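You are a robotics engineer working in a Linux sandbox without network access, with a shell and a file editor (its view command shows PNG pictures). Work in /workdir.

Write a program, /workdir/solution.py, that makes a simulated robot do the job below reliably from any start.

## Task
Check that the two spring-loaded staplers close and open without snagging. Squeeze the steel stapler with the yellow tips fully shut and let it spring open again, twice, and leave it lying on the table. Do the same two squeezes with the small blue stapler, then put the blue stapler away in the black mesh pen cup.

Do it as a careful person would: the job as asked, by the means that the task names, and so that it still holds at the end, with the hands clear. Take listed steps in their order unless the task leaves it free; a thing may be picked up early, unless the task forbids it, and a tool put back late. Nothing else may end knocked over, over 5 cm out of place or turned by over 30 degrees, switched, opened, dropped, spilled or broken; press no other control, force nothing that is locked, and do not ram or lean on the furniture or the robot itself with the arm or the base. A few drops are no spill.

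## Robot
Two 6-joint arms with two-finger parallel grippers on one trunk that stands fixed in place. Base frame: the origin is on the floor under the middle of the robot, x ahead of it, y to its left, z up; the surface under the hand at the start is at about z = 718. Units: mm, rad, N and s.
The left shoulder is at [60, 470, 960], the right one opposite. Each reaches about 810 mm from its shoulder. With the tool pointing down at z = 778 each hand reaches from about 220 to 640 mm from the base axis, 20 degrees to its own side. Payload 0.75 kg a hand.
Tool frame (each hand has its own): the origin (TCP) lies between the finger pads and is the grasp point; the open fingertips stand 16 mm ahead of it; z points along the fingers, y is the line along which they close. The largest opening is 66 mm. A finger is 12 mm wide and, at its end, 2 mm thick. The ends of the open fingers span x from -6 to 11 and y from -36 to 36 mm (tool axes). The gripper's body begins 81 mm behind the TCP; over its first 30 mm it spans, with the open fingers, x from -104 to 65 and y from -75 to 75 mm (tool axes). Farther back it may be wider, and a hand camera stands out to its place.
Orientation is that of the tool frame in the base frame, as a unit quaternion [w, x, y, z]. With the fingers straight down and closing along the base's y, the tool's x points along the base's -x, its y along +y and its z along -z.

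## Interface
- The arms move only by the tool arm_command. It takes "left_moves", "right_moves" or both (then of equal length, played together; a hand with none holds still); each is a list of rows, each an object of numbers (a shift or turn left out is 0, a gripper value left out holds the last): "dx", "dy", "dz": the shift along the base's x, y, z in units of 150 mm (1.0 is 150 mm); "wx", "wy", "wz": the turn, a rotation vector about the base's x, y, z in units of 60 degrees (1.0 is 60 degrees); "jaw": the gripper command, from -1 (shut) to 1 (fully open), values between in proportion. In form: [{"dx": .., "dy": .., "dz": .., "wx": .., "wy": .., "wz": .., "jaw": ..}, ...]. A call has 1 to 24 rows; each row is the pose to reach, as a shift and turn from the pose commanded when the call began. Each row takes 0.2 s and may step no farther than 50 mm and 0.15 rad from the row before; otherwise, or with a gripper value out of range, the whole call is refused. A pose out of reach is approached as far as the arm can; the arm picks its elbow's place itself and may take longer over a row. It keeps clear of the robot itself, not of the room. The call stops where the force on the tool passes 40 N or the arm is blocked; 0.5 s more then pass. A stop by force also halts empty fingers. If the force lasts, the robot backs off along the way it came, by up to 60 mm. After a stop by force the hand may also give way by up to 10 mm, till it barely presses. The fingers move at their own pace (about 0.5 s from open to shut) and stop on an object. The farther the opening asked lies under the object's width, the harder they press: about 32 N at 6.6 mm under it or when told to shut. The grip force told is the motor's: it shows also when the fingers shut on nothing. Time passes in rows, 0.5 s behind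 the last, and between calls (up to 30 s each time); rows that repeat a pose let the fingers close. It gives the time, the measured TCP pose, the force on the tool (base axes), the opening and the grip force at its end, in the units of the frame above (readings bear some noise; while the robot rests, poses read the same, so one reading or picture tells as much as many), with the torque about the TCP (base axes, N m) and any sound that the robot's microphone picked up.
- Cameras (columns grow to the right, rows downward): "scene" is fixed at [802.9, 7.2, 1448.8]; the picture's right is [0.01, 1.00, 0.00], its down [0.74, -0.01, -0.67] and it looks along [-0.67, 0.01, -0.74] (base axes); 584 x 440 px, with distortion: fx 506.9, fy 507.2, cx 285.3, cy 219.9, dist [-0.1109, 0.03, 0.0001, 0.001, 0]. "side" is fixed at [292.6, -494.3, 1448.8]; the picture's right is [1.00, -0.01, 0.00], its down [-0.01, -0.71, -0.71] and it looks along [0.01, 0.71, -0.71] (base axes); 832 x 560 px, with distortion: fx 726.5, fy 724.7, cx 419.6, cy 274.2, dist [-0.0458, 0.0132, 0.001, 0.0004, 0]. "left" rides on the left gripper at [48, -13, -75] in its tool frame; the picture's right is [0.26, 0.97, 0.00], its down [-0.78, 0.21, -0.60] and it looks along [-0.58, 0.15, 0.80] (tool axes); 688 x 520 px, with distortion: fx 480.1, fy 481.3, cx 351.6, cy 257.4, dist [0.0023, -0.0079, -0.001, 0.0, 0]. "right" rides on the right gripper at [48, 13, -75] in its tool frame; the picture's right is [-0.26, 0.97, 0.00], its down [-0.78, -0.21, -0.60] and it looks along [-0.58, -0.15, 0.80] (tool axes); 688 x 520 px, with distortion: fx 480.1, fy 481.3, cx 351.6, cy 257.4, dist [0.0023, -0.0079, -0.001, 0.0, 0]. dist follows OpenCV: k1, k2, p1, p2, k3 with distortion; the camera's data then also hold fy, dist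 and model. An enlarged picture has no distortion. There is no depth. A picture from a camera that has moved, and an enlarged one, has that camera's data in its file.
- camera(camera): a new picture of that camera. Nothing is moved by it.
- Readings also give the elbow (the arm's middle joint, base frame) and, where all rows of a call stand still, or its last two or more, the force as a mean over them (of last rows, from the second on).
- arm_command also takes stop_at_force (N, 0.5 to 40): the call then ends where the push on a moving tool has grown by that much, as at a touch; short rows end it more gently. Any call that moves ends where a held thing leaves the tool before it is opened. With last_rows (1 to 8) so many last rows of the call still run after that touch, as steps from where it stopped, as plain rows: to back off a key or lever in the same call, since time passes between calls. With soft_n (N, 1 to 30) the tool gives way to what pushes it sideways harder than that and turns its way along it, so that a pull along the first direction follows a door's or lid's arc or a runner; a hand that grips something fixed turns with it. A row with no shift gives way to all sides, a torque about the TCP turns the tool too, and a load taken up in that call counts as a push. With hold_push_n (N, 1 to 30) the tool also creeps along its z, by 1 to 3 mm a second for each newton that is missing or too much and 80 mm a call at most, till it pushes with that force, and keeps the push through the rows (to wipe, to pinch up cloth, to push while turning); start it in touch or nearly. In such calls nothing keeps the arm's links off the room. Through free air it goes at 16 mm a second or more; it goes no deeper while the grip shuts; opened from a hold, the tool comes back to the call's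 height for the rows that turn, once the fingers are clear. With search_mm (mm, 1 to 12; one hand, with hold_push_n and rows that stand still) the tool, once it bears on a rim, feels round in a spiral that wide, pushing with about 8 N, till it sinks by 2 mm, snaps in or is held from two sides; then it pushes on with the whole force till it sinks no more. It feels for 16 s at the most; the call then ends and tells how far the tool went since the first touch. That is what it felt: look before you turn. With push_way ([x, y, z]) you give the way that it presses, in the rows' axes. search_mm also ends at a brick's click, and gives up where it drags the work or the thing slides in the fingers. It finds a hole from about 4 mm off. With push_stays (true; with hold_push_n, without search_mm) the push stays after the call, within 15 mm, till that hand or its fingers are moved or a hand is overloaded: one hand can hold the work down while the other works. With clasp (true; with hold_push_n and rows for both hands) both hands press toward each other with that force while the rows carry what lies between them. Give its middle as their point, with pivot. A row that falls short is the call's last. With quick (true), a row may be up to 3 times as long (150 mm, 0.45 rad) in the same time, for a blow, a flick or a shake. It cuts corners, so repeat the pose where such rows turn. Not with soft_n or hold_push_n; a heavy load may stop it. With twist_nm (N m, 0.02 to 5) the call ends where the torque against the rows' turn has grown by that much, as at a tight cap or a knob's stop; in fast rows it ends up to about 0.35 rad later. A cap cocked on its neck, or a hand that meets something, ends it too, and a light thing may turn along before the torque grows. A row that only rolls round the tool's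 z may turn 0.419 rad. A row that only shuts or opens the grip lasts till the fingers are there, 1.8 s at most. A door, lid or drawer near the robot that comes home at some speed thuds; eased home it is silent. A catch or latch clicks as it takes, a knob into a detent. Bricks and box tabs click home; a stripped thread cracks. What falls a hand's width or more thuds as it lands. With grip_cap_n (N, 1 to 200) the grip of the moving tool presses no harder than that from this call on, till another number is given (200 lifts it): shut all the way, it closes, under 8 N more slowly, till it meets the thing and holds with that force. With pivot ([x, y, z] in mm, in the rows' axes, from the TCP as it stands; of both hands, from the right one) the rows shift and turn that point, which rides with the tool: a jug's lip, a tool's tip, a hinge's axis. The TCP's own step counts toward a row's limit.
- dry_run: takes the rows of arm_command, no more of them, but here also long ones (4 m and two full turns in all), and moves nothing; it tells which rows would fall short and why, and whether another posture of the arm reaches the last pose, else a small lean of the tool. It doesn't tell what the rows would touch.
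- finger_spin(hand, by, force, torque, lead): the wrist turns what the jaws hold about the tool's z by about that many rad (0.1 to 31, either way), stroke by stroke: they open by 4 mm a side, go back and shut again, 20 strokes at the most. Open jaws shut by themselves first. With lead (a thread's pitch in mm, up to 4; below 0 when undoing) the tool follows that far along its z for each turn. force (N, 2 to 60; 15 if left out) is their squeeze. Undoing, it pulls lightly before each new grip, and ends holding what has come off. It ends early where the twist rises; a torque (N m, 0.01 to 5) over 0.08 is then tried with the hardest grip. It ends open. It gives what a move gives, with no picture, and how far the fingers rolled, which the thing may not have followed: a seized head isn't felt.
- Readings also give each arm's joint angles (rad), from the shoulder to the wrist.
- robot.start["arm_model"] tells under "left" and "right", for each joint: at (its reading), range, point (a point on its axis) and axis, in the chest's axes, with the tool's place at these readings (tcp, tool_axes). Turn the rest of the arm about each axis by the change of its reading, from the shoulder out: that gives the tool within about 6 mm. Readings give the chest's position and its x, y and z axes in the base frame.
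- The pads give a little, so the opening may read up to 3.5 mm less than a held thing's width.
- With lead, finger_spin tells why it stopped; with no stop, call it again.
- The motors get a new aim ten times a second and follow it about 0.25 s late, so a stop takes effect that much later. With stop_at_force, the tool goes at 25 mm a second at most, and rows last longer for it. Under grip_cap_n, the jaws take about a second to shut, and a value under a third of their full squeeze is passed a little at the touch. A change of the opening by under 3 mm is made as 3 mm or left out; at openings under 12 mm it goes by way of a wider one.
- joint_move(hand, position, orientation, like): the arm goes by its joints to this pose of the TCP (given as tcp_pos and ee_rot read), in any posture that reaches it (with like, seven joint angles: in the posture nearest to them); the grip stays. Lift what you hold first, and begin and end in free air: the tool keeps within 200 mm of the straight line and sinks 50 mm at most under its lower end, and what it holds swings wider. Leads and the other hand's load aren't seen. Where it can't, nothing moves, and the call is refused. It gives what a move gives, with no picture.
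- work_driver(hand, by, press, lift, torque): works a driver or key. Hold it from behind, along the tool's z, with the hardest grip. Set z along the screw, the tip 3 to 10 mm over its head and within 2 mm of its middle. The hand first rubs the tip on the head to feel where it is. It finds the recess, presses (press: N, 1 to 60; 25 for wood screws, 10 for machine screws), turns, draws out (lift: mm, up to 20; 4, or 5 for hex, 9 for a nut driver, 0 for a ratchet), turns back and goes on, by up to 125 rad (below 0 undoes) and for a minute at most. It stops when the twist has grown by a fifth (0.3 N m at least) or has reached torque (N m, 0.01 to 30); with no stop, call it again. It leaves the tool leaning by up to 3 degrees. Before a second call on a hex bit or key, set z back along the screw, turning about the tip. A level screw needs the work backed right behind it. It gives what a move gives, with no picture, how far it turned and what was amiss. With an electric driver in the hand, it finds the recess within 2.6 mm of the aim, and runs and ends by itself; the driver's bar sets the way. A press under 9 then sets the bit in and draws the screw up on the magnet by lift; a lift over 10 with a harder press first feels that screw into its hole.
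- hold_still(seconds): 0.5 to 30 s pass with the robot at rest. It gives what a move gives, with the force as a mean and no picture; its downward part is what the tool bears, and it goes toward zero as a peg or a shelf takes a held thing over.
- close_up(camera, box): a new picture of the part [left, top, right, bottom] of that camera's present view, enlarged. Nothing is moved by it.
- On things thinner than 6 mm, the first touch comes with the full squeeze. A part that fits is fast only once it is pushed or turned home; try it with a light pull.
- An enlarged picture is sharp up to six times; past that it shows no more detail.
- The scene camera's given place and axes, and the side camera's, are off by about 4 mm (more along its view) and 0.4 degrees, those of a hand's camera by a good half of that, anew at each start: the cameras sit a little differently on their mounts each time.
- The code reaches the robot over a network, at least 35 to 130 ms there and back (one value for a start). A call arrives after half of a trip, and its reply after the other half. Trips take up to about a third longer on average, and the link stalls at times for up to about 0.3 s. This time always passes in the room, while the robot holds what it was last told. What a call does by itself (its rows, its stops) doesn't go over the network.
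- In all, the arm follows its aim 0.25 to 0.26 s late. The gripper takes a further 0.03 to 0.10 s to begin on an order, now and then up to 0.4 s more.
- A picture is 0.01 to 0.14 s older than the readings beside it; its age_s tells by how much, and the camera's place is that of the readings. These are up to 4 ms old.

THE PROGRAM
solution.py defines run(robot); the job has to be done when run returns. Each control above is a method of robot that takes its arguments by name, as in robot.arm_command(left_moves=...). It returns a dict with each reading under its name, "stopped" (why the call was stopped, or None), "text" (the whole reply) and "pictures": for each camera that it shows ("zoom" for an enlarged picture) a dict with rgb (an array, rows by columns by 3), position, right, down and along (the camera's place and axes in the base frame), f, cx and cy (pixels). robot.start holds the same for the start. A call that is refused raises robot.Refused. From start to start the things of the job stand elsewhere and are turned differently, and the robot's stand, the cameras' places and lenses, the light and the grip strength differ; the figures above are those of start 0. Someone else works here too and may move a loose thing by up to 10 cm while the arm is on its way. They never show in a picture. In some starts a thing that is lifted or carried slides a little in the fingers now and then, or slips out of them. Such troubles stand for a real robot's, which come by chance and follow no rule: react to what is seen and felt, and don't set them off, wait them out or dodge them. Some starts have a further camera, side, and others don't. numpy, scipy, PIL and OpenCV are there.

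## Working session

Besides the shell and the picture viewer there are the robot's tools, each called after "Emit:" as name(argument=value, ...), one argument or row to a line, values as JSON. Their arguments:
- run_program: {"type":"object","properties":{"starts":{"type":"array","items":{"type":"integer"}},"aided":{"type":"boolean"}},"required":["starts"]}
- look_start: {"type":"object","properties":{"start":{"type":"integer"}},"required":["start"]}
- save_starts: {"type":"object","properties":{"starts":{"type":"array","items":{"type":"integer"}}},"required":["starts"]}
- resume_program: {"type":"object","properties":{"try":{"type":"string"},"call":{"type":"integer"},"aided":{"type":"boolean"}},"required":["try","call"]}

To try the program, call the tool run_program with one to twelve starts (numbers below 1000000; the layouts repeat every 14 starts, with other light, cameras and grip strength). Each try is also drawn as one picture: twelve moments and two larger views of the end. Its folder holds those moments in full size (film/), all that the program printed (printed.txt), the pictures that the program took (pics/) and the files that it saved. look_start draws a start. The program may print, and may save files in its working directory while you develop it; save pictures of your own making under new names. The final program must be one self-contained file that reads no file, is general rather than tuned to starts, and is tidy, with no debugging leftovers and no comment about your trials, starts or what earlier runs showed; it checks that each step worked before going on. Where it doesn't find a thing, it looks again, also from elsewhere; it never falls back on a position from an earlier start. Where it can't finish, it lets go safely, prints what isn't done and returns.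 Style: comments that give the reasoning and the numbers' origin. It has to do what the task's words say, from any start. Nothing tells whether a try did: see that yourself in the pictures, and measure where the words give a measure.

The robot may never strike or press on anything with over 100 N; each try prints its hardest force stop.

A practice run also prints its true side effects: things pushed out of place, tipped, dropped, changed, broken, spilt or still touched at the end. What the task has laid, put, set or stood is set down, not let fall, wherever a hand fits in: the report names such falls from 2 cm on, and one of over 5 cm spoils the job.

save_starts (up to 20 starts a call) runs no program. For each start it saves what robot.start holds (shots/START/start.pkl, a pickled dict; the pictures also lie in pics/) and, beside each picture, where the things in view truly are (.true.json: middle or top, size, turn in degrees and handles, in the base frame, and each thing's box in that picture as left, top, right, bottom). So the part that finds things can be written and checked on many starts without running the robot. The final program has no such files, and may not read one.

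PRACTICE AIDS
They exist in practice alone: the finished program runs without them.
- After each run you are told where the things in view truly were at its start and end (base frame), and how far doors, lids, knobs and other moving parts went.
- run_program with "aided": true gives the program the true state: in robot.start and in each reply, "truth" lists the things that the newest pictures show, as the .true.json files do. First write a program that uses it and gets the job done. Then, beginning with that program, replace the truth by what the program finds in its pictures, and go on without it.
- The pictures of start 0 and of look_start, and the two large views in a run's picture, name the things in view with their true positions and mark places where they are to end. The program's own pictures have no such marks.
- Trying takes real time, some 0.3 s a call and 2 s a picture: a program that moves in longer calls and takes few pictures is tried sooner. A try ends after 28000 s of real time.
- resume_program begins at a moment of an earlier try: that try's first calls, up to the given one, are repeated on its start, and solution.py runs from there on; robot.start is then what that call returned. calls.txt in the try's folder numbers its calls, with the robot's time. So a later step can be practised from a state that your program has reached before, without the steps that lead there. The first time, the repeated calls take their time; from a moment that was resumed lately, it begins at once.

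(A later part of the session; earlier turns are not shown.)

```bash
cd /workdir && wc -l src/*.py dev/*.py && cat src/10_head.py src/20_arm.py src/30_view.py
```

```text
   73 src/10_head.py
  249 src/20_arm.py
  239 src/30_view.py
  177 src/40_stapler.py
   70 src/45_cup.py
   81 src/50_room.py
  189 src/60_plan.py
  354 src/70_job.py
   63 dev/basic.py
   10 dev/brief.py
   47 dev/dbg.py
   38 dev/load.py
   14 dev/mont.py
   32 dev/t3.py
   15 dev/truth.py
 1651 total
"""Work two staplers twice each, then put the blue one in the mesh pen cup."""
import collections
import contextlib
import functools
import itertools

import cv2
import numpy as np
from scipy import ndimage
from scipy.optimize import least_squares
from scipy.spatial.transform import Rotation

UP = np.array([0.0, 0.0, 1.0])


class Trouble(Exception):
    """A step did not work; the text says what was seen or felt."""


class Stopped(Trouble):
    """An arm did not finish its move."""


def unit(v):
    return np.asarray(v, float) / np.linalg.norm(v)


def turn(vector):
    return cv2.Rodrigues(np.asarray(vector, float))[0]


def turn_vector(matrix):
    return cv2.Rodrigues(matrix)[0].ravel()


def about_x(angle):
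    return turn([angle, 0, 0])


def about_y(angle):
    return turn([0, angle, 0])


def about_z(angle):
    return turn([0, 0, angle])


def pointing_down(heading):
    """Tool axes with the fingers straight down and tool x along the heading."""
    return about_z(heading) @ np.diag([1.0, -1.0, -1.0])


def soften(misfit):
    """Residuals whose squares grow only logarithmically, to tame outliers."""
    return np.sign(misfit) * np.sqrt(2 * np.log1p(0.5 * misfit * misfit))


def fit(misfit, first, step=1e-5, **options):
    """Least squares from a first guess whose numbers are doubtful by about 1.

    The last call of misfit is at the optimum, so it may keep that as its state.
    """
    def shifted(change):  # solving for the change makes the first step 1 long
        return misfit(first + change)

    def slopes(change):
        here = shifted(change)
        return np.transpose([(shifted(change + d) - here) / step
                             for d in step * np.eye(len(first))])

    return shifted(least_squares(shifted, np.zeros(len(first)), slopes, **options).x)


# --------------------------------------------------------------------------
# The arms
# --------------------------------------------------------------------------

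# Link lengths and joint ranges, from the robot's arm model. The six angles
# used here all turn the right-handed way and are zero with the arm upright.
UPPER_ARM = np.array([59.5, 0.0, 300.0])
FOREARM = 300.0
WRIST_TO_TCP = 199.8
JOINT_LOW = np.array([-3.05, -1.81, 0.03, -3.05, -1.83, -3.05])
JOINT_HIGH = np.array([3.05, 1.22, 3.10, 3.05, 2.19, 3.05])
# Servo stiffness (N mm / rad), fitting the joints' give under a measured push.
STIFFNESS = np.array([43e3, 265e3, 227e3, 10e3, 37e3, 10e3])
# How far the aim of a joint has to lie from where it is to stop (rad), when
# its angle falls and when it rises: friction plus sag. These measured means
# are only the first guess; every free move corrects them.
LEAD = np.array([[-0.003, -0.042, -0.015, -0.004, -0.003, -0.004],
                 [0.003, -0.003, -0.001, 0.004, 0.003, 0.004]])
FULL_OPENING = 66.0
NO_LOAD = np.zeros((0, 3))
TIP = np.array([2.5, 0.0, 16.0])  # middle of the fingertips, in tool axes


def chain(q):
    """From the shoulder: TCP, tool axes, and each joint's point and axis."""
    waist = about_z(q[0])
    upper = waist @ about_y(q[1])
    fore = upper @ about_y(q[2]) @ about_z(q[3])
    tool = fore @ about_y(q[4]) @ about_z(q[5])
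    elbow = upper @ UPPER_ARM
    wrist = elbow + FOREARM * fore[:, 2]
    points = np.array([np.zeros(3)] * 2 + [elbow] + [wrist] * 3)
    axes = np.array([UP, waist[:, 1], waist[:, 1], fore[:, 2], fore[:, 1], tool[:, 2]])
    return wrist + WRIST_TO_TCP * tool[:, 2], tool, points, axes


def unchain(pos, rot):
    """Joint angles for a pose given from the shoulder; elbow up, wrist down."""
    wrist = pos - WRIST_TO_TCP * rot[:, 2]
    a, b, c = np.linalg.norm(UPPER_ARM), FOREARM, np.linalg.norm(wrist)
    slope = np.arccos(wrist[2] / c)
    upper = slope - np.arccos(min(1, (a * a + c * c - b * b) / (2 * a * c)))
    upper -= np.arctan2(UPPER_ARM[0], UPPER_ARM[2])
    fore = slope + np.arccos(min(1, (b * b + c * c - a * a) / (2 * b * c)))
    waist = np.arctan2(wrist[1], wrist[0])
    m = (about_z(waist) @ about_y(fore)).T @ rot
    return np.array([waist, upper, fore - upper, np.arctan2(m[1, 2], m[0, 2]),
                     np.arccos(np.clip(m[2, 2], -1, 1)), np.arctan2(m[2, 1], -m[2, 0])])


class Arm:
    """One arm. Poses are true ones, in the frame of the table's map.

    The motors read each joint a little wrong. The arm learns these offsets,
    and how its camera sits, from every picture that was matched to the map.
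    It is steered joint by joint, so that friction can be allowed for.
    """

    # Doubts of what is learnt: joint offsets (rad; the wrist carries most of
    # the stated 2 to 6 degrees), the map's shift, turn and scale against the
    # shoulder, and the stated shift and turn of the camera on its mount.
    DOUBTS = np.r_[[0.02] * 3, [0.05] * 3, [6.0] * 3, [0.006] * 3, 0.01,
                   [2.5] * 3, [0.004] * 3]

    def __init__(self, robot, name):
        self.robot, self.name = robot, name
        self.side = 1 if name == "left" else -1
        self.shoulder = np.add(robot.start["chest position"],
                               robot.start["arm_model"][name]["point"][1])
        self.errors = np.zeros(len(self.DOUBTS))
        self.sightings = []
        self.read(robot.start)
        self.aim = None  # the commanded pose, once it is known exactly
        self.opening = FULL_OPENING
        self.load = NO_LOAD  # points of what the hand holds, in tool axes
        self.lead = LEAD.copy()
        self.rising = np.zeros(6, int)

    def read(self, reply):
        name = self.name
        w, x, y, z = reply[name + "_ee_rot"]
        self.told = (np.array(reply[name + "_tcp_pos"], float),
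                     Rotation.from_quat([x, y, z, w]).as_matrix())
        self.joints = unchain(self.told[0] - self.shoulder, self.told[1])
        self.pos, self.rot = self.pose(self.joints)
        self.force = np.array(reply[name + "_ft_force"])
        self.width = reply[name + "_gripper_width"]

    @property
    def tip(self):
        return self.pos + self.rot @ TIP

    def pose(self, joints):
        """The true TCP pose at these joint readings."""
        e = self.errors
        pos, rot, _, _ = chain(joints + e[:6])
        frame = turn(e[9:12])
        return self.shoulder + e[6:9] + (1 + e[12]) * frame @ pos, frame @ rot

    def solve(self, pos, rot):
        """The joint readings at which the TCP truly has this pose."""
        e = self.errors
        back = turn(-e[9:12])
        return unchain(back @ (pos - self.shoulder - e[6:9]) / (1 + e[12]),
                       back @ rot) - e[:6]

    def camera_pose(self, view):
        pos, rot = self.pose(view.joints)
        return (pos + rot @ (view.mount[0] + self.errors[13:16]),
                rot @ turn(self.errors[16:]) @ view.mount[1])

    def learn(self, views):
        """Refit the arm's errors with further registered views of its camera."""
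        self.sightings += views
        # The first views differ most in posture, the last are the nearest.
        del self.sightings[6:-10]

        def misfit(x):
            self.errors = x * self.DOUBTS
            parts = [x]
            for view in self.sightings:
                pos, rot = self.camera_pose(view)
                # This model leaves about 0.5 mm and 2 mrad unexplained.
                parts += [soften((pos - view.pos) / 0.5),
                          soften(turn_vector(rot @ view.rot.T) / 0.002)]
            return np.concatenate(parts)

        fit(misfit, self.errors / self.DOUBTS, ftol=1e-4)
        self.pos, self.rot = self.pose(self.joints)

    def stretch(self, pos, rot):
        """Shoulder to wrist; the arm is straight at 606 mm."""
        wrist = pos - WRIST_TO_TCP * rot[:, 2] - self.shoulder - self.errors[6:9]
        return np.linalg.norm(wrist) / (1 + self.errors[12])

    def reaches(self, pos, rot, stretch=592.0):
        """Whether a pose keeps off the joints' ends and the singular postures
        (straight elbow, straight wrist), with room for the friction lead."""
        if self.stretch(pos, rot) > stretch:
            return False
        q = self.solve(pos, rot)
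        return bool(np.all(q > JOINT_LOW + 0.08) and np.all(q < JOINT_HIGH - 0.08)
                    and q[4] > 0.25)

    def yielding(self, force):
        """How far the joints' aims must lead for the fingertips to exert a force."""
        pos, rot, points, axes = chain(self.joints + self.errors[:6])
        return np.cross(axes, pos + rot @ TIP - points) @ force / STIFFNESS

    def fix_aim(self):
        """Rows count from the commanded pose, which no reading tells. A short
        joint move upward sets it to a known one."""
        pos, rot = self.told[0] + 15 * UP, self.told[1]
        x, y, z, w = Rotation.from_matrix(rot).as_quat().tolist()
        # The robot counts the left arm's rolls the other way and has an idle third joint.
        like = np.insert(self.joints * [-self.side, 1, 1, -self.side, 1, -self.side], 2, 0)
        reply = self.robot.joint_move(hand=self.name, position=pos.tolist(),
                                      orientation=[w, x, y, z], like=like.tolist())
        self.read(reply)
        self.aim = self.told if reply["stopped"] else (pos, rot)

    def send(self, postures, rest=2):
        """Play aims for the joints as rows; the last is repeated, to settle."""
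        if self.aim is None:
            self.fix_aim()
        poses, (pos, rot) = [], self.aim
        for q in postures:
            next_pos, next_rot, _, _ = chain(q)
            shift, swing = self.shoulder + next_pos - pos, turn_vector(next_rot @ rot.T)
            # Split what is longer than a row may be (50 mm, 0.15 rad).
            n = 1 + int(max(np.linalg.norm(shift) / 48, np.linalg.norm(swing) / 0.145))
            poses += [(pos + shift * k / n, turn(swing * k / n) @ rot)
                      for k in range(1, n + 1)]
            pos, rot = poses[-1]
        poses += [(pos, rot)] * rest
        # 20 rows turn by under half a turn, so rotation vectors never wrap.
        for first in range(0, len(poses), 20):
            part, rows = poses[first:first + 20], []
            for pos, rot in part:
                values = np.r_[(pos - self.aim[0]) / 150,
                               turn_vector(rot @ self.aim[1].T) / np.radians(60),
                               np.clip(2 * self.opening / FULL_OPENING - 1, -1, 1)]
                rows.append(dict(zip(("dx", "dy", "dz", "wx", "wy", "wz", "jaw"),
                                     values.tolist())))
            reply = self.robot.arm_command(**{self.name + "_moves": rows})
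            self.read(reply)
            self.reply = reply  #DBG
            dbg_reply(self, reply)  #DBG
            if reply["stopped"]:
                self.aim = self.told
                raise Stopped(f"the {self.name} arm stopped: {reply['stopped']}")
            if "as far as the arm can" in reply["text"]:
                self.aim = None
                raise Stopped(f"the {self.name} arm fell short of its aim")
            self.aim = part[-1]

    def follow(self, path):
        """Run through postures in free air, each aim led by its joint's friction."""
        aims, last, index = [], self.joints.copy(), np.arange(6)
        moved = np.zeros(6, bool)
        for q in path:
            # Under 2 mrad a change is the rounding of the readings.
            going = np.abs(q - last) > 0.002
            self.rising[going] = (q > last)[going]
            last[going] = q[going]
            moved |= going
            aims.append(q + self.lead[self.rising, index])
        self.send(aims)
        which = self.rising[moved], index[moved]
        # Bounded, so that an unnoticed touch is not learnt as friction.
        self.lead[which] = np.clip((aims[-1] - self.joints)[moved],
                                   LEAD[which] - 0.03, LEAD[which] + 0.03)

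    def bear(self, path, rising):
        """Run through postures in touch, where friction can't be learnt."""
        self.rising = np.array(rising, int)
        self.send(path + self.lead[self.rising, np.arange(6)], rest=0)

    def line_path(self, start, pos, rot, step=25.0):
        """Postures along a straight line of the TCP, step mm or 0.1 rad apart."""
        first_pos, first_rot = self.pose(start)
        shift, swing = pos - first_pos, turn_vector(rot @ first_rot.T)
        n = 1 + int(max(np.linalg.norm(shift) / step, np.linalg.norm(swing) / 0.1))
        return [self.solve(first_pos + shift * k / n, turn(swing * k / n) @ first_rot)
                for k in range(1, n + 1)]

    def swing_path(self, start, pos, rot):
        """Postures with all joints turning evenly, which keeps them in range."""
        goal = self.solve(pos, rot)
        n = 1 + int(max(np.linalg.norm(goal - start) / 0.12,
                        np.linalg.norm(pos - self.pose(start)[0]) / 35))
        return list(np.linspace(start, goal, n + 1)[1:])

    def line(self, pos, rot, step=25.0):
        self.follow(self.line_path(self.joints, pos, rot, step))

    def exactly(self, pos, rot, step=12.0):
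        """Go there slowly, and make up for what friction left over 1.2 mm."""
        for _ in range(3):
            self.line(pos, rot, step)
            if np.linalg.norm(pos + rot @ TIP - self.tip) < 1.2:
                break

    def set_jaws(self, opening):
        """Four rows and the pause behind them cover the jaws' lag and travel."""
        self.opening = opening
        self.send([], rest=4)


# --------------------------------------------------------------------------
# Pictures, and their registration on the table's grain
# --------------------------------------------------------------------------

# A finger's outline, measured in enlarged pictures of the hand. Per line:
# tool z, x from and to, and y of the inner and outer face beyond half the
# opening. The inner faces lean back, so the fingers grip with their tips.
FINGER = np.array([[16, -4, 9, 0, 2], [-6, -11, 14, 2.5, 12], [-32, -20, 20, 5.5, 24],
                   [-44, -25, 30, 7, 27], [-70, -25, 30, 8, 28]], float)


def finger_corners(sections, opening, side):
    return np.array([[x, side * (opening / 2 + y), z]
                     for z, x0, x1, y0, y1 in sections
                     for x in (x0, x1) for y in (y0, y1)])


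def sample(image, pixels):
    """Image values at an array of (column, row); 0 outside the image."""
    flat = np.asarray(pixels, np.float32).reshape(-1, pixels.shape[-2], 2)
    values = cv2.remap(image, flat, None, cv2.INTER_LINEAR)
    return values.reshape(pixels.shape[:-1] + image.shape[2:])


def blur(image, sigma):
    return cv2.GaussianBlur(np.asarray(image, np.float32), (0, 0), sigma)


def fill_hull(image, pixels, value):
    hull = cv2.convexHull(np.clip(pixels * 16, -1e6, 1e6).round().astype(np.int32))
    cv2.fillConvexPoly(image, hull, value, shift=4)


class View:
    """A picture without lens distortion, and the pose of its camera."""

    def __init__(self, picture, arm=None):
        self.lens = np.array([[picture["f"], 0, picture["cx"]],
                              [0, picture.get("fy", picture["f"]), picture["cy"]],
                              [0, 0, 1]], float)
        self.rgb = np.ascontiguousarray(picture["rgb"], np.uint8)
        if "dist" in picture:
            self.rgb = cv2.undistort(self.rgb, self.lens,
                                     np.array(picture["dist"], float))
        # The logarithm makes contrasts independent of the light's strength.
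        self.shade = np.log(self.rgb.mean(2, dtype=np.float32) + 5)
        self.pos = np.array(picture["position"], float)
        axes = np.array([picture["right"], picture["down"], picture["along"]], float)
        self.rot = Rotation.from_matrix(axes.T).as_matrix()
        self.told = self.pos, self.rot
        # Stated doubt of the told pose, as (mm, rad).
        self.doubt = (4.0, 0.06) if arm else (5.0, 0.007)
        # 1 where the picture shows the room and not the camera's own fingers.
        self.clear = np.zeros(self.shade.shape, np.float32)
        self.clear[2:-2, 2:-2] = 1
        if arm:
            tcp, tool = arm.told
            self.joints = arm.joints
            self.mount = (self.pos - tcp) @ tool, tool.T @ self.rot
            for side, k in itertools.product((-1, 1), range(len(FINGER) - 1)):
                corners = finger_corners(FINGER[k:k + 2], arm.width, side)
                # Grown by 3.5 mm for the doubt of the camera's mount.
                corners = (corners[:, None] + 3.5 * np.r_[np.eye(3), -np.eye(3)])
                corners = tcp + corners.reshape(-1, 3) @ tool.T
                fill_hull(self.clear, self.project(corners), 0)
            self.pos, self.rot = arm.camera_pose(self)

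    def project(self, points):
        v = (points - self.pos) @ (self.rot @ self.lens.T)
        return v[..., :2] / np.maximum(v[..., 2:], 1.0)

    def rays(self, pixels):
        v = np.concatenate([pixels, np.ones_like(pixels[..., :1])], -1)
        return v @ (self.rot @ np.linalg.inv(self.lens)).T

    def at_height(self, pixels, z):
        rays = self.rays(np.asarray(pixels, float))
        return self.pos + rays * (z - self.pos[2]) / np.minimum(rays[..., 2:], -1e-3)

    def pixels_per_mm(self, point):
        return self.lens[0, 0] / max((point - self.pos) @ self.rot[:, 2], 30.0)

    @property
    def error(self):
        """Pose minus told pose: shift and turn, in units of their doubts."""
        return np.r_[(self.pos - self.told[0]) / self.doubt[0],
                     turn_vector(self.rot @ self.told[1].T) / self.doubt[1]]

    @error.setter
    def error(self, value):
        self.pos = self.told[0] + value[:3] * self.doubt[0]
        self.rot = turn(value[3:] * self.doubt[1]) @ self.told[1]


# The part of the table that the arms can work on (x and y, from and to).
AREA = np.array([[160.0, -480.0], [840.0, 480.0]])


def grid(cell, z, area=AREA):
    x, y = np.meshgrid(*(np.arange(*span, cell) for span in area.T), indexing="ij")
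    return np.stack([x, y, np.full_like(x, z)], -1)


class Table:
    """The table top and a map of its grain.

    A hand's camera truly looks 2 to 6 degrees from where it is read, which is
    centimetres on the table. Matching each picture to the map gives its true
    pose, and with it that of the fingers, in the frame the things are found in.
    """

    COARSE, FINE = 2.0, 1.0  # mm a map cell; the veins are 1 to 2 mm wide

    def __init__(self):
        self.z = 718.0  # the stated rough height, until adjust() measures it
        self.maps = {}

    def grain(self, view, cell):
        """The view's grain seen from above at unit contrast, and its weight."""
        points = grid(cell, self.z)
        pixels = view.project(points)
        # Smooth near views down to the map's resolution before sampling.
        fineness = view.lens[0, 0] * cell / (1.3 * (view.pos[2] - self.z))
        shade = sample(blur(view.shade, max(0.3, 0.4 * fineness)), pixels)
        seen = cv2.erode(np.float32(sample(view.clear, pixels) > 0.99), None)
        detail = (blur(shade * seen, 1.0) / (blur(seen, 1.0) + 1e-6)
                  - blur(shade * seen, 4.0) / (blur(seen, 4.0) + 1e-6)) * seen
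        detail /= np.sqrt(blur(detail * detail, 5.0) + 2e-5)
        rays = view.pos - points
        steepness = rays[..., 2] / np.linalg.norm(rays, axis=-1)
        return detail, np.float32(seen * steepness ** 2)

    def add(self, view):
        for cell in (self.COARSE, self.FINE):
            detail, weight = self.grain(view, cell)
            total, weights = self.maps.get(cell, (0, 0))
            self.maps[cell] = total + detail * weight, weights + weight

    def matches(self, grain, other, cell, reach, most):
        """Table points of patches of one grain, and where the other shows them."""
        (detail, weight), (reference, known) = grain, other
        half, reach = 12, int(reach / cell)
        usable = cv2.blur(np.float32((weight > 0) & (known > 0)), (25, 25),
                          borderType=cv2.BORDER_CONSTANT) > 0.97
        stride = max(8, int(np.sqrt(usable.sum() / most)))
        reference = np.pad(reference, reach)
        pairs = []
        for i, j in np.argwhere(usable[::stride, ::stride]) * stride:
            window = reference[i - half:i + half + 2 * reach + 1,
                               j - half:j + half + 2 * reach + 1]
            patch = detail[i - half:i + half + 1, j - half:j + half + 1]
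            score = cv2.matchTemplate(window, patch, cv2.TM_CCOEFF_NORMED)
            _, best, _, (v, u) = cv2.minMaxLoc(score)
            if best > 0.5 and 0 < u < 2 * reach and 0 < v < 2 * reach:
                # A parabola through the peak gives the fraction of a cell.
                low = np.array([score[u - 1, v], score[u, v - 1]])
                high = np.array([score[u + 1, v], score[u, v + 1]])
                part = 0.5 * (high - low) / (2 * best - low - high + 1e-6)
                pairs.append([(i, j), part + (i + u - reach, j + v - reach)])
        pairs = AREA[0] + cell * np.reshape(pairs, (-1, 2, 2))
        return np.insert(pairs, 2, self.z, axis=2).transpose(1, 0, 2)

    def register(self, view):
        """Correct the view's pose by the map. False leaves it as it was."""
        first = view.error
        # 6 degrees on a slanting ray shift it by a fifth of the camera's height.
        wide = min(0.2 * (view.pos[2] - self.z) + 10, 70)
        for cell, reach, slack in ((self.COARSE, wide, 3.0), (self.FINE, 8, 1.2)):
            total, weights = self.maps[cell]
            here, there = self.matches(self.grain(view, cell),
                                       (total / (weights + 1e-6), weights),
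                                       cell, reach, 250)
            agree = np.zeros(len(here), bool)
            if len(here) >= 10:
                agree = cv2.findHomography(here[:, :2], there[:, :2],
                                           cv2.RANSAC, slack)[1].ravel() > 0
            # Any 4 patches fit a homography; 10 don't by chance.
            found = agree.sum() >= 10
            if found:
                pixels, there = view.project(here[agree]), there[agree]

                def misfit(error):
                    view.error = error
                    # Patches match to about 0.3 mm.
                    off = (view.at_height(pixels, self.z) - there)[:, :2] / 0.3
                    return np.r_[soften(off).ravel(), error]

                fit(misfit, view.error)
                found = np.abs(view.error).max() < 5
                view.dbg = (len(here), int(agree.sum()), round(float(np.median(np.linalg.norm(view.at_height(pixels, self.z) - there, axis=1))), 2))  #DBG
            if not found:
                view.error = first
        return found

    def link(self, views):
        """Grow the map from one view; from the next, if most don't join it."""
        for first in views:
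            self.maps, linked = {}, [first]
            self.add(first)
            for view in views * 2:  # twice, as a later view may bridge a gap
                if view not in linked and self.register(view):
                    self.add(view)
                    linked.append(view)
            if len(linked) > len(views) / 2:
                return linked
        self.maps = {}
        raise Trouble("the pictures of the table don't match each other")

    def adjust(self, views):
        """Build the map from first views; fit their poses and the table's height."""
        linked = self.link(views)
        grains = [self.grain(view, self.FINE) for view in linked]
        ties = []
        for a, b in itertools.combinations(range(len(linked)), 2):
            here, there = self.matches(grains[a], grains[b], self.FINE, 4, 120)
            if len(here) >= 10:
                ties.append((linked[a], linked[a].project(here),
                             linked[b], linked[b].project(there)))
        rough = self.z

        def misfit(x):
            self.z = rough + 10 * x[0]  # the stand's height varies by 1 cm
            for view, error in zip(linked, x[1:].reshape(-1, 6)):
                view.error = error
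            # Measured against the cameras' height, so that shrinking the
            # whole scene gains nothing; patches match to 1/1000 of it.
            height = np.mean([view.pos[2] for view in linked]) - self.z
            return np.concatenate([x] + [
                soften((a.at_height(u, self.z) - b.at_height(v, self.z))[:, :2]
                       * 1000 / height).ravel() for a, u, b, v in ties])

        first = np.concatenate([[0]] + [view.error for view in linked])
        fit(misfit, first, max_nfev=15)
        self.maps = {}
        for view in linked:
            self.add(view)
        return linked
```

```bash
cd /workdir && cat src/40_stapler.py src/45_cup.py
```

```text
# --------------------------------------------------------------------------
# The staplers
# --------------------------------------------------------------------------

# The staplers' parts when shut, at nominal size, measured in close pictures.
# x runs from the middle to the nose, z up from the sole. Per line: x from and
# to, half width, z from and to, bevel, whether it is on the hinged arm, and
# whether it has the stapler's colour. Later lines cover earlier ones.
STEEL_PARTS = np.array([[-46.0, 30.0, 7.5, 0.0, 1.5, 0, 0, 0],  # sole
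                        [28.3, 46.0, 8.9, 0.0, 5.3, 1, 0, 1],  # lower tip
                        [20.0, 38.8, 4.7, 5.0, 6.7, 0, 0, 0],  # anvil
                        [-40.0, 37.6, 4.1, 7.0, 15.0, 0, 1, 0],  # magazine
                        [-46.0, -27.0, 8.5, 0.0, 21.0, 0, 0, 0],  # hinge cheeks
                        [-45.0, 21.7, 7.1, 13.0, 21.0, 0, 1, 0],  # cover
                        [21.8, 44.9, 8.7, 15.3, 22.6, 1, 1, 1]])  # cap
BLUE_PARTS = np.array([[-30.5, 14.8, 9.7, 0.0, 1.5, 0, 0, 1],
                       [12.5, 29.8, 9.9, 0.0, 4.7, 1, 0, 1],
                       [10.1, 23.7, 4.0, 5.0, 7.0, 0, 0, 0],
                       [-24.0, 19.7, 5.9, 6.0, 15.0, 0, 1, 0],
                       [-29.8, -11.6, 9.9, 0.0, 21.0, 0, 0, 1],
                       [-30.3, 11.0, 9.6, 16.4, 19.1, 0, 1, 1],
                       [7.0, 29.8, 10.2, 15.2, 22.2, 1, 1, 1]])
HINGE = np.array([6.0, 0.0, 15.0])  # from the rear end of the sole
SPRUNG = np.radians(13.0)  # the hinged arm's slope at rest; shut, it is level
# A stapler lies on its sole; after a fall also on either side or on its back.
LIES = [np.eye(3), about_x(np.pi / 2), about_x(-np.pi / 2), about_x(np.pi) @ about_y(SPRUNG)]


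def box_points(low, high, bevel=0.0):
    """The corners of a box, each cut off by the bevel."""
    signs = np.array(list(itertools.product((-1, 1), repeat=3)))[:, None]
    low, high = np.array(low, float), np.array(high, float)
    points = (high + low) / 2 + signs * ((high - low) / 2 - bevel * (1 - np.eye(3)))
    return points.reshape(-1, 3)


class Stapler:
    """A stapler's model, fitted to the outlines of its coloured parts."""

    PATCH = 96  # pixels of 1 mm: the coloured parts with room around them
    MATCH = 0.7  # outlines overlap by 0.8 to 0.97 where the model fits
    # The fit's units for x, y, yaw, scale and gape: each moves an outline by
    # about 2 mm, which is the width of its blurred edge.
    UNITS = np.array([2.0, 2.0, 0.1, 0.06, 0.05])

    def __init__(self, name, parts, lacks, table):
        self.name, self.table = name, table
        self.lacks = lacks  # the one of R, G, B that its colour is short of
        self.parts = parts
        self.hinge = HINGE + [parts[0, 0], 0, 0]
        self.boxes = np.array([box_points([x0, -y, z0], [x1, y, z1], bevel)
                               for x0, x1, y, z0, z1, bevel in parts[:, :6]])
        self.hinged, self.coloured = parts[:, 6] > 0, parts[:, 7] > 0
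        self.size = 1.0, 0.07  # scale and its doubt; sizes vary by some percent
        self.squeezes = 0
        self.handled = False  # once it was in the hand, it may lie on any face

    def put(self, state, lie):
        """Lay the model down with the middle of its coloured parts over x, y."""
        self.state, self.lie = np.array(state, float), lie
        x, y, self.yaw, self.scale, self.gape = state
        self.rot = about_z(self.yaw) @ LIES[lie]
        swung = (self.boxes - self.hinge) @ about_y(-self.gape).T + self.hinge
        points = np.where(self.hinged[:, None, None], swung, self.boxes)
        points = self.scale * points @ self.rot.T
        self.origin = np.array([x, y, self.table.z - points[..., 2].min()])
        self.origin[:2] -= points[self.coloured].mean((0, 1))[:2]
        self.points = points + self.origin
        self.middle = self.points[self.coloured].mean((0, 1))

    def point(self, local, gape=0.0):
        """Where a point of the model lies; one on the hinged arm, at this gape."""
        swung = about_y(-gape) @ (local - self.hinge) + self.hinge
        return self.origin + self.scale * self.rot @ swung

    def spot(self, gape):
        """Where a thumb would press: on the cap, 10 mm behind its nose."""
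        return self.point([self.parts[-1, 1] - 10, 0, self.parts[-1, 4]], gape)

    def distance(self, points):
        """From the box round the stapler."""
        local, own = points @ self.rot, self.points.reshape(-1, 3) @ self.rot
        return np.linalg.norm(local - np.clip(local, own.min(0), own.max(0)), axis=-1)

    def tint(self, view):
        """How purely each pixel has the stapler's colour: its parts give 0.35
        to 0.8, the table's glare and off-white things mostly under 0.25."""
        rgb = blur(view.rgb, 0.7)
        green, other = rgb[..., 1], rgb[..., 2 - self.lacks]
        # The 20 keeps the noise of black pixels from counting as colour.
        return (view.clear * (np.minimum(green, other) - rgb[..., self.lacks])
                / (np.maximum(green, other) + 20))

    def patch(self, view, point):
        """Round a point, where the view shows the colour and where it can tell."""
        zoom = 1 / view.pixels_per_mm(point)
        shift = self.PATCH / 2 - zoom * view.project(point)
        tint, clear, pale = (
            cv2.warpAffine(image, np.c_[zoom * np.eye(2), shift], (self.PATCH,) * 2)
            for image in (blur(self.tint(view), max(0.3, 0.4 / zoom)), view.clear,
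                          view.rgb[..., self.lacks]))
        # The outline lies where the tint has fallen to about half of its peak.
        peak = max(np.sort(tint, None)[-100], 0.3)
        shown = np.clip((tint / peak - 0.35) / 0.35, 0, 1)
        # Pale pixels may be a highlight on the stapler, or a bottle before it.
        return view, zoom, shift, shown, (clear > 0.99) & ((pale < 150) | (shown > 0.9))

    def draw(self, view, zoom, shift):
        """The model's coloured parts as such a patch would show them."""
        image = np.zeros((4 * self.PATCH,) * 2, np.uint8)  # for quarter pixels
        pixels = 4 * (zoom * view.project(self.points) + shift) + 1.5
        from_above = (view.pos - self.middle) @ self.rot[:, 2] > 0
        for k in range(len(pixels))[::1 if from_above else -1]:
            fill_hull(image, pixels[k], 255 if self.coloured[k] else 0)
        return np.float32(cv2.resize(image, (self.PATCH,) * 2,
                                     interpolation=cv2.INTER_AREA)) / 255

    def settle(self, patches, rough=False, keep_yaw=False):
        """Fit the model to the patches; if rough, only its place and yaw.
        Returns how far the outlines overlap, from 0 to 1."""
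        first, count = self.state, 3 if rough else 5

        def misfit(change):
            self.put(first + np.pad(change, (0, 5 - count)) * self.UNITS, self.lie)
            # Outlines are off by some tenths of a mm all round, which costs
            # as much as a residual of 2; what is known already is weighed alike.
            known = [2 * (self.scale - self.size[0]) / self.size[1],
                     2 * keep_yaw * (self.yaw - first[2]) / 0.04]
            return np.concatenate([known] + [
                blur((self.draw(*where) - shown) * told, 3 if rough else 1)[::2, ::2].ravel()
                for *where, shown, told in patches])

        fit(misfit, np.zeros(count), 0.4 if rough else 0.15, max_nfev=7, ftol=0.01)
        pairs = np.array([(self.draw(*where) * told, shown * told)
                          for *where, shown, told in patches])
        # The 20 mm2 make an empty patch a mismatch.
        return pairs.min(1).sum() / (pairs.max(1).sum() + 20)

    def sighted(self, views, heights):
        """Where most views show the colour, and how many of them do."""
        points = np.array([grid(4.0, self.table.z + height) for height in heights])
        tints = np.array([sample(blur(self.tint(view), 1.5), view.project(points))
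                          for view in views])
        # Smoothed over 8 mm, so that the middle of a large patch wins.
        votes = ndimage.gaussian_filter(np.clip((tints - 0.18) / 0.25, 0, 1), (0, 0, 2, 2))
        votes = votes.reshape(len(views), -1)
        best = votes.sum(0).argmax()
        return points.reshape(-1, 3)[best], np.sum(votes[:, best] > 0.1)

    def find(self, views):
        """Search the whole table, by views from several places. True if found."""
        # At these heights lie the blue stapler's body and the steel one's cap.
        place, _ = self.sighted(views, (15, 35))
        patches = [self.patch(view, place) for view in views]
        # Leave out views in which it is hidden; the smallest face has 150 mm2.
        patches = [patch for patch in patches if patch[3][24:-24, 24:-24].sum() > 150]
        patches.sort(key=lambda patch: patch[1] / patch[4].mean())
        if not patches:
            return False
        tried = []
        for lie in range(len(LIES) if self.handled else 1):
            for yaw in np.arange(8) * np.pi / 4:
                self.put([*place[:2], yaw, self.size[0], SPRUNG], lie)
                tried.append((self.settle(patches[:5], rough=True), self.state, lie))
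        finals = []
        for _, state, lie in sorted(tried, key=lambda t: -t[0])[:4]:
            self.put(state, lie)
            finals.append((self.settle(patches[:7]), self.state, lie))
        overlap, state, lie = max(finals, key=lambda t: t[0])
        self.put(state, lie)
        self.dbg = len(patches), [(round(float(o), 2), round(np.degrees(s[2]))) for o, s, l in finals]  #DBG
        found = overlap > self.MATCH and abs(self.scale - 1) < 0.2
        if found:
            self.size = self.scale, 0.02
        return found


# --------------------------------------------------------------------------
# The pen cup
# --------------------------------------------------------------------------

class Cup:
    """The mesh cup. Its wall hardly shows, but its wire rim and its dark
    bottom do; seen from above at their heights, both are circles."""

    RIM, BOTTOM, HEIGHT = 40.0, 42.0, 95.5  # nominal radii and height

    def __init__(self, table):
        self.name, self.table = "pen cup", table
        self.rim = self.scale = None  # the middle of the rim, and the size

    def distance(self, points):
        """From the cup, taken as solid."""
        out = np.linalg.norm((points - self.rim)[..., :2], axis=-1) - self.scale * self.BOTTOM
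        return np.hypot(np.maximum(out, 0), np.maximum(points[..., 2] - self.rim[2], 0))

    @staticmethod
    def circles(views, points, cell, radius, order):
        """How well the views' edges follow a circle round each of the points,
        from -1 to 1. Order 1 asks for a dark inside, order 2 for any edge."""
        edges, weights = 0, 0
        for view in views:
            pixels = view.project(points)
            fineness = view.lens[0, 0] * cell / (1.3 * (view.pos[2] - points[0, 0, 2]))
            shade = blur(sample(blur(view.shade, max(0.3, 0.4 * fineness)), pixels), 0.8)
            seen = cv2.erode(np.float32(sample(view.clear, pixels) > 0.99), None, iterations=3)
            dx, dy = np.gradient(shade / cell)
            # Only the direction counts, once an edge beats the grain's 2 % a mm.
            edges = edges + seen * ((dx + 1j * dy) / np.sqrt(dx * dx + dy * dy + 4e-4)) ** order
            weights = weights + seen
        span = cell * np.arange(-int(radius / cell) - 4, int(radius / cell) + 5)
        offsets = span[:, None] + 1j * span
        ring = np.exp(-0.5 * ((np.abs(offsets) - radius) / 1.5) ** 2)
        ring /= ring.sum()
        outward = ring * np.exp(1j * order * np.angle(offsets))
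        score = (cv2.filter2D(edges.real, -1, outward.real)
                 + cv2.filter2D(edges.imag, -1, outward.imag))
        # Half a view is added, so that a short arc in one view can't win.
        return score / (cv2.filter2D(weights, -1, ring) + 0.5)

    def best_place(self, views, area, cell, scales):
        found = []
        for scale in scales:
            rim = grid(cell, self.table.z + scale * self.HEIGHT, area)
            rims = self.circles(views, rim, cell, scale * self.RIM, 2)
            bottoms = self.circles(views, grid(cell, self.table.z + 3, area), cell,
                                   scale * self.BOTTOM, 1)
            score = np.sqrt(np.maximum(rims, 0) * np.maximum(bottoms, 0))
            best = np.unravel_index(score.argmax(), score.shape)
            found.append((score[best], rim[best], scale))
        return max(found, key=lambda f: f[0])

    def find(self, views):
        """Search the whole table; the size is kept once known. True if found."""
        known = self.scale is not None
        # Sizes vary by some percent; the rim's image stays sharp over 4 %.
        scales = [self.scale] if known else np.arange(0.88, 1.17, 0.04)
        _, rim, scale = self.best_place(views, AREA, 2.0, scales)
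        scales = [scale] if known else scale + 0.01 * np.arange(-3, 4)
        score, rim, scale = self.best_place(views, rim[:2] + [[-70], [70]], 1.0, scales)
        # The cup scores 0.35 to 0.7, chance arcs and the white cup under 0.3.
        if score > 0.33:
            self.rim, self.scale = rim, scale
        self.dbg = round(float(score), 2)  #DBG
        return bool(score > 0.33)
```

```bash
cd /workdir && cat src/50_room.py src/60_plan.py
```

```text
# --------------------------------------------------------------------------
# Free space
# --------------------------------------------------------------------------

def lattice(corners, spacing):
    """Points that fill the solid between eight corners."""
    points = np.reshape(corners, (2, 2, 2, 3))
    for _ in range(3):
        count = 2 + int(np.abs(points[1] - points[0]).max() / spacing)
        points = np.linspace(points[0], points[1], count, axis=2)
    return points.reshape(-1, 3)


@functools.lru_cache(maxsize=None)
def finger_points(opening):
    return np.concatenate([lattice(finger_corners(FINGER[k:k + 2], opening, side), 9)
                           for side in (-1, 1) for k in range(len(FINGER) - 1)])


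# The hand behind its fingers, in tool axes, as stated and as pictures show
# it: the fingers' rail, the camera, the bracket opposite, motor and wrist.
BODY = np.concatenate([lattice(box_points(low, high)[::3], 16) for low, high in (
    ([-25, -75, -125], [30, 75, -71]), ([30, -25, -100], [65, 25, -72]),
    ([-110, -25, -135], [-25, 25, -88]), ([-45, -45, -240], [45, 45, -125]))])
BEAM = np.array([172.0, 833.0])  # x and z of the front top edge of the robot's beam


class Room:
    """How far a hand keeps from the things on the table and from the robot."""

    CELL = 4.0
    TALL = 104.0  # the cups and bottles within reach are lower than this

    def __init__(self, views, floor, things):
        self.floor, self.things = floor, things
        heights = self.clutter(views)
        for thing in things:  # known by their models, with 8 mm of blur round them
            heights[thing.distance(grid(self.CELL, floor + 10)) < 8] = 0
        levels = np.arange(0, self.TALL + 60, self.CELL)
        free = levels >= heights[..., None]
        free[0, 0, 0] = False  # the distances need one obstacle at least
        self.field = ndimage.distance_transform_edt(free) * self.CELL

    def clutter(self, views):
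        """Height map of all that is brighter or more colourful than the table.
        Glare is so too, but it lies elsewhere in every view and is outvoted."""
        heights = np.arange(16, self.TALL, 8)
        points = np.array([grid(self.CELL, self.floor + height) for height in heights])
        seen = hits = 0
        for view in views:
            pixels = view.project(points)
            clear = sample(view.clear, pixels) > 0.99
            if clear[0].any():
                rgb = np.log(blur(view.rgb, 1) + 10)
                rgb -= np.median(sample(rgb, pixels[0])[clear[0]], axis=0)
                # The table's own veins stay under these contrasts.
                thing = (rgb.max(2) > 0.5) | (np.ptp(rgb, axis=2) > 0.4)
                seen = seen + clear
                hits = hits + clear * sample(np.float32(thing), pixels)
        solid = (seen >= 3) & (hits >= 0.8 * seen)
        # Real things stand on the table; what floats is a chance crossing of rays.
        solid &= np.cumsum(solid, 0) >= 0.6 * np.cumsum(np.ones(solid.shape), 0)
        return (solid * (heights[:, None, None] + 8)).max(0)

    def distance(self, points, ignore):
        """From each point to the nearest thing but the ignored ones."""
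        index = np.round((points - [*AREA[0], self.floor]) / self.CELL).astype(int)
        gaps = [self.field[tuple(np.clip(index, 0, np.array(self.field.shape) - 1).T)],
                np.linalg.norm(np.maximum(points[:, ::2] - BEAM, 0), axis=1)]
        gaps += [thing.distance(points) for thing in self.things if thing not in ignore]
        return np.min(gaps, 0)

    def clearance(self, pos, rot, opening, ignore=()):
        """The hand's least gap at a pose. Its body is less exactly known, by
        5 mm, and stays 25 mm over the table for flat dark things."""
        fingers, body = pos + finger_points(opening) @ rot.T, pos + BODY @ rot.T
        return min(self.distance(fingers, ignore).min(),
                   self.distance(body, ignore).min() - 5,
                   4 * (body[:, 2].min() - self.floor - 25))


# --------------------------------------------------------------------------
# Choosing poses
# --------------------------------------------------------------------------

CRUISE = 145.0  # hand over the table on the way: 20 mm over the beam, 40 over the cup
GRASP_OPENING = 42.0  # 10 mm of play on either side of the blue stapler
RELEASE_PLAY = 9.0  # the pads' stated give of 3.5 mm, and some mm a side
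TIP_CORNERS = np.concatenate([finger_corners(FINGER[:1], 0, side) for side in (-1, 1)])

# A pose of one arm; of several, the one with the least cost is taken.
Plan = collections.namedtuple("Plan", "cost arm pos rot")


def cheapest(plans, what):
    if not plans:
        raise Trouble(f"no arm has the reach and the room to {what}")
    return min(plans, key=lambda plan: plan.cost)


def leaning(arm, point, lean, aside=0.0):
    """The turn that tips a hand at this point outward, away from its shoulder."""
    outward = about_z(aside) @ unit((point - arm.shoulder) * [1, 1, 0])
    return turn(lean * np.cross(outward, UP))


def crowding(gap):
    """Cost of a gap to the nearest thing: none from 20 mm on, steep below the
    5 mm by which the hand may stray."""
    return 0.08 * max(20 - gap, 0) ** 2 + 10 * max(5 - gap, 0)


def straining(arm, pos, rot):
    """Cost of a stretched arm, whose friction shows as a large false force."""
    return 0.004 * max(arm.stretch(pos, rot) - 510, 0) ** 2


def lowest_tip(rot):
    """The point of the shut fingertips that meets a level face, in tool axes.
    Corners within about 1 mm of the lowest share the load, as the pads give."""
    share = np.exp(-TIP_CORNERS @ rot[2])
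    return share @ TIP_CORNERS / share.sum()


def lowest(pos, rot, load):
    """The height of the lowest point of a hand and its load."""
    return pos[2] + (np.vstack([TIP, BODY, load]) @ rot[2]).min()


def raised(pos, rot, floor, load=NO_LOAD):
    """The TCP's place straight above, at the height for travelling."""
    return pos + UP * max(floor + CRUISE - lowest(pos, rot, load), 0)


def plan_look(arm, point, floor, near):
    """A pose at travelling height whose camera sees the point from above and
    past the fingers, as near as may be to the joint angles given."""
    sight = unit([-0.34, 0, 0.94])  # from the camera, just clear of the fingertips
    plans = []
    for heading, lean in itertools.product(np.arange(12) * np.pi / 6, (0, 0.2, 0.4, 0.6)):
        rot = leaning(arm, point, lean) @ pointing_down(heading)
        slant = -(rot @ sight)[2]
        if slant > 0.75:
            pos = point - rot @ [48, 0, -75]  # the camera's stated place
            pos = pos - rot @ sight * (raised(pos, rot, floor) - pos)[2] / slant
            if arm.reaches(pos, rot) and pos[0] > BEAM[0] + 45:
                cost = (np.linalg.norm(arm.solve(pos, rot) - near) + 10 * (1 - slant)
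                        + 0.1 * straining(arm, pos, rot))
                plans.append(Plan(cost, arm, pos, rot))
    return cheapest(plans, "take a close look")


def plan_press(arms, room, stapler):
    """The pose with shut fingers on the cap of the shut stapler."""
    spot, plans = stapler.spot(0), []
    for arm, lean, aside, twist in itertools.product(
            arms, np.radians([-22, -15, -8, 0, 6, 12, 18, 26, 34, 42]),
            np.radians([0, -45, 45, 90]), np.arange(16) * np.pi / 8):
        rot = leaning(arm, spot, lean, aside) @ pointing_down(stapler.yaw + twist)
        pos = spot - rot @ lowest_tip(rot)
        # A lean out of the arm's plane loads the forearm's roll, which is very soft.
        askew = abs(lean * np.sin(aside))
        if askew < 0.3 and all(arm.reaches(p, rot) for p in (pos, raised(pos, rot, room.floor))):
            gap = room.clearance(pos, rot, 0.0, [stapler])
            # The fingers' edge across the cap keeps the stapler from rolling
            # over, and the camera then sees the gape from the side.
            cost = (crowding(gap) + straining(arm, pos, rot) + 80 * lean ** 2
                    + 200 * askew ** 2 + 8 * np.cos(twist) ** 2)
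            if gap > 0:
                plans.append(Plan(cost, arm, pos, rot))
    return cheapest(plans, f"press the {stapler.name}")


def depth_in_cup(points, cup):
    """Where the TCP goes to bring these points, given from it, deepest into
    the cup: 6 mm clear of the rim's wire, which is 4 mm thick, and the bottom."""
    radius = cup.scale * cup.RIM - 8
    points = points[np.argsort(points[:, 2])]
    level = np.ascontiguousarray(points[:, :2], np.float32)
    fits = 1
    fails = np.searchsorted(points[:, 2], points[0, 2] + cup.scale * cup.HEIGHT - 10)
    while fails - fits > 1:
        count = (fits + fails) // 2
        if cv2.minEnclosingCircle(level[:count])[1] < radius:
            fits = count
        else:
            fails = count
    # What doesn't fit in has to stay 3 mm over the rim.
    return cup.rim - [*cv2.minEnclosingCircle(level[:fits])[0], points[fits - 1, 2] - 3]


def plan_release(arm, room, stapler, cup, held):
    """The pose that holds the stapler lowest in the cup. held: its points in
    tool axes. The cost is mainly how far its middle has left to sink, in mm."""
    plans = []
    opening = round(21 * stapler.scale + RELEASE_PLAY - 2)
    inside = np.concatenate([held, finger_edges(opening)])
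    # Turned so that the stapler hangs on the low side of the leaning hand.
    outward = cup.rim - arm.shoulder
    heading = np.arctan2(outward[1], outward[0]) + (np.pi if held[:, 0].mean() > 0 else 0)
    for lean, aside, twist in itertools.product(
            np.radians([0, 10, 20, 28, 36, 44, 52, 60]), (0, -0.4, 0.4, -0.8, 0.8),
            (0, -0.45, 0.45)):
        rot = leaning(arm, cup.rim, lean, aside) @ pointing_down(heading + aside + twist)
        pos = depth_in_cup(inside @ rot.T, cup)
        if arm.reaches(pos, rot) and arm.reaches(over_cup(pos, rot, held, cup), rot):
            gap = room.clearance(pos, rot, opening, [stapler, cup])
            gap = min(gap, cup.distance(pos + BODY @ rot.T).min())
            heights = pos[2] + held @ rot[2] - room.floor
            cost = ((heights.mean() + heights.min()) / 2 + crowding(gap)
                    + 0.5 * straining(arm, pos, rot) + 2 * abs(aside) + 5 * abs(twist))
            if gap > 0:
                plans.append(Plan(cost, arm, pos, rot))
    return cheapest(plans, "reach into the cup")


@functools.lru_cache(maxsize=None)
def finger_edges(opening):
    """Points about 2 mm apart along the fingers' outer edges."""
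    corners = np.array([finger_corners(FINGER, opening, side)[1::2] for side in (-1, 1)])
    return np.linspace(corners[:, :-2], corners[:, 2:], 12).reshape(-1, 3)


def over_cup(pos, rot, held, cup):
    """The TCP's place straight above, with all 25 mm clear of the rim."""
    return pos + UP * (cup.rim[2] + 25 - lowest(pos, rot, held))


def grips(stapler):
    """Where to hold the stapler by an end, so that the rest of it hangs into
    the cup: the point, the level way from it to the other end, and a cost."""
    forward = about_z(stapler.yaw)[:, 0]
    # The hinge's cheeks are broad and rigid, and 21 mm across however it lies.
    found = [(stapler.point([stapler.parts[0, 0] + 12, 0, 11]), forward, 0)]
    if stapler.lie == 0:  # the cap's sides are low, so they are second choice
        found.append((stapler.point([stapler.parts[-1, 1] - 13, 0, 17], SPRUNG), -forward, 15))
    return found


def backed_off(pos, rot):
    """Where a grasp begins: with the fingertips clear of the stapler."""
    return pos - 35 * rot[:, 2] + 10 * UP


def plan_grasp(arms, room, stapler, cup):
    """The grasp, by either arm and at any slant, that ends deepest in the cup."""
    plans = []
    for arm, (point, way, cost), slant, flip in itertools.product(
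            arms, grips(stapler), np.radians([-25, -12, 0, 10, 20, 30, 40]), (0, np.pi)):
        heading = np.arctan2(way[1], way[0]) + flip
        # Leaning sideways gains reach, but the jaws then roll the stapler.
        for roll in (0, -0.15, 0.15, -0.3, 0.3):
            rot = turn(roll * way) @ turn(slant * np.cross(way, UP)) @ pointing_down(heading)
            pos = point - rot @ TIP
            start = backed_off(pos, rot)
            if not all(arm.reaches(p, rot) for p in (pos, start, raised(start, rot, room.floor))):
                continue
            gap = min(room.clearance(p, rot, GRASP_OPENING, [stapler]) for p in (pos, start))
            if gap > 0:
                held = (stapler.points.reshape(-1, 3) - pos) @ rot
                with contextlib.suppress(Trouble):
                    plans.append(Plan(cost + crowding(gap) + 0.5 * straining(arm, pos, rot)
                                      + 300 * roll ** 2
                                      + plan_release(arm, room, stapler, cup, held).cost,
                                      arm, pos, rot))
                if gap > 12:
                    break
    return cheapest(plans, f"take the {stapler.name} to the cup")
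```

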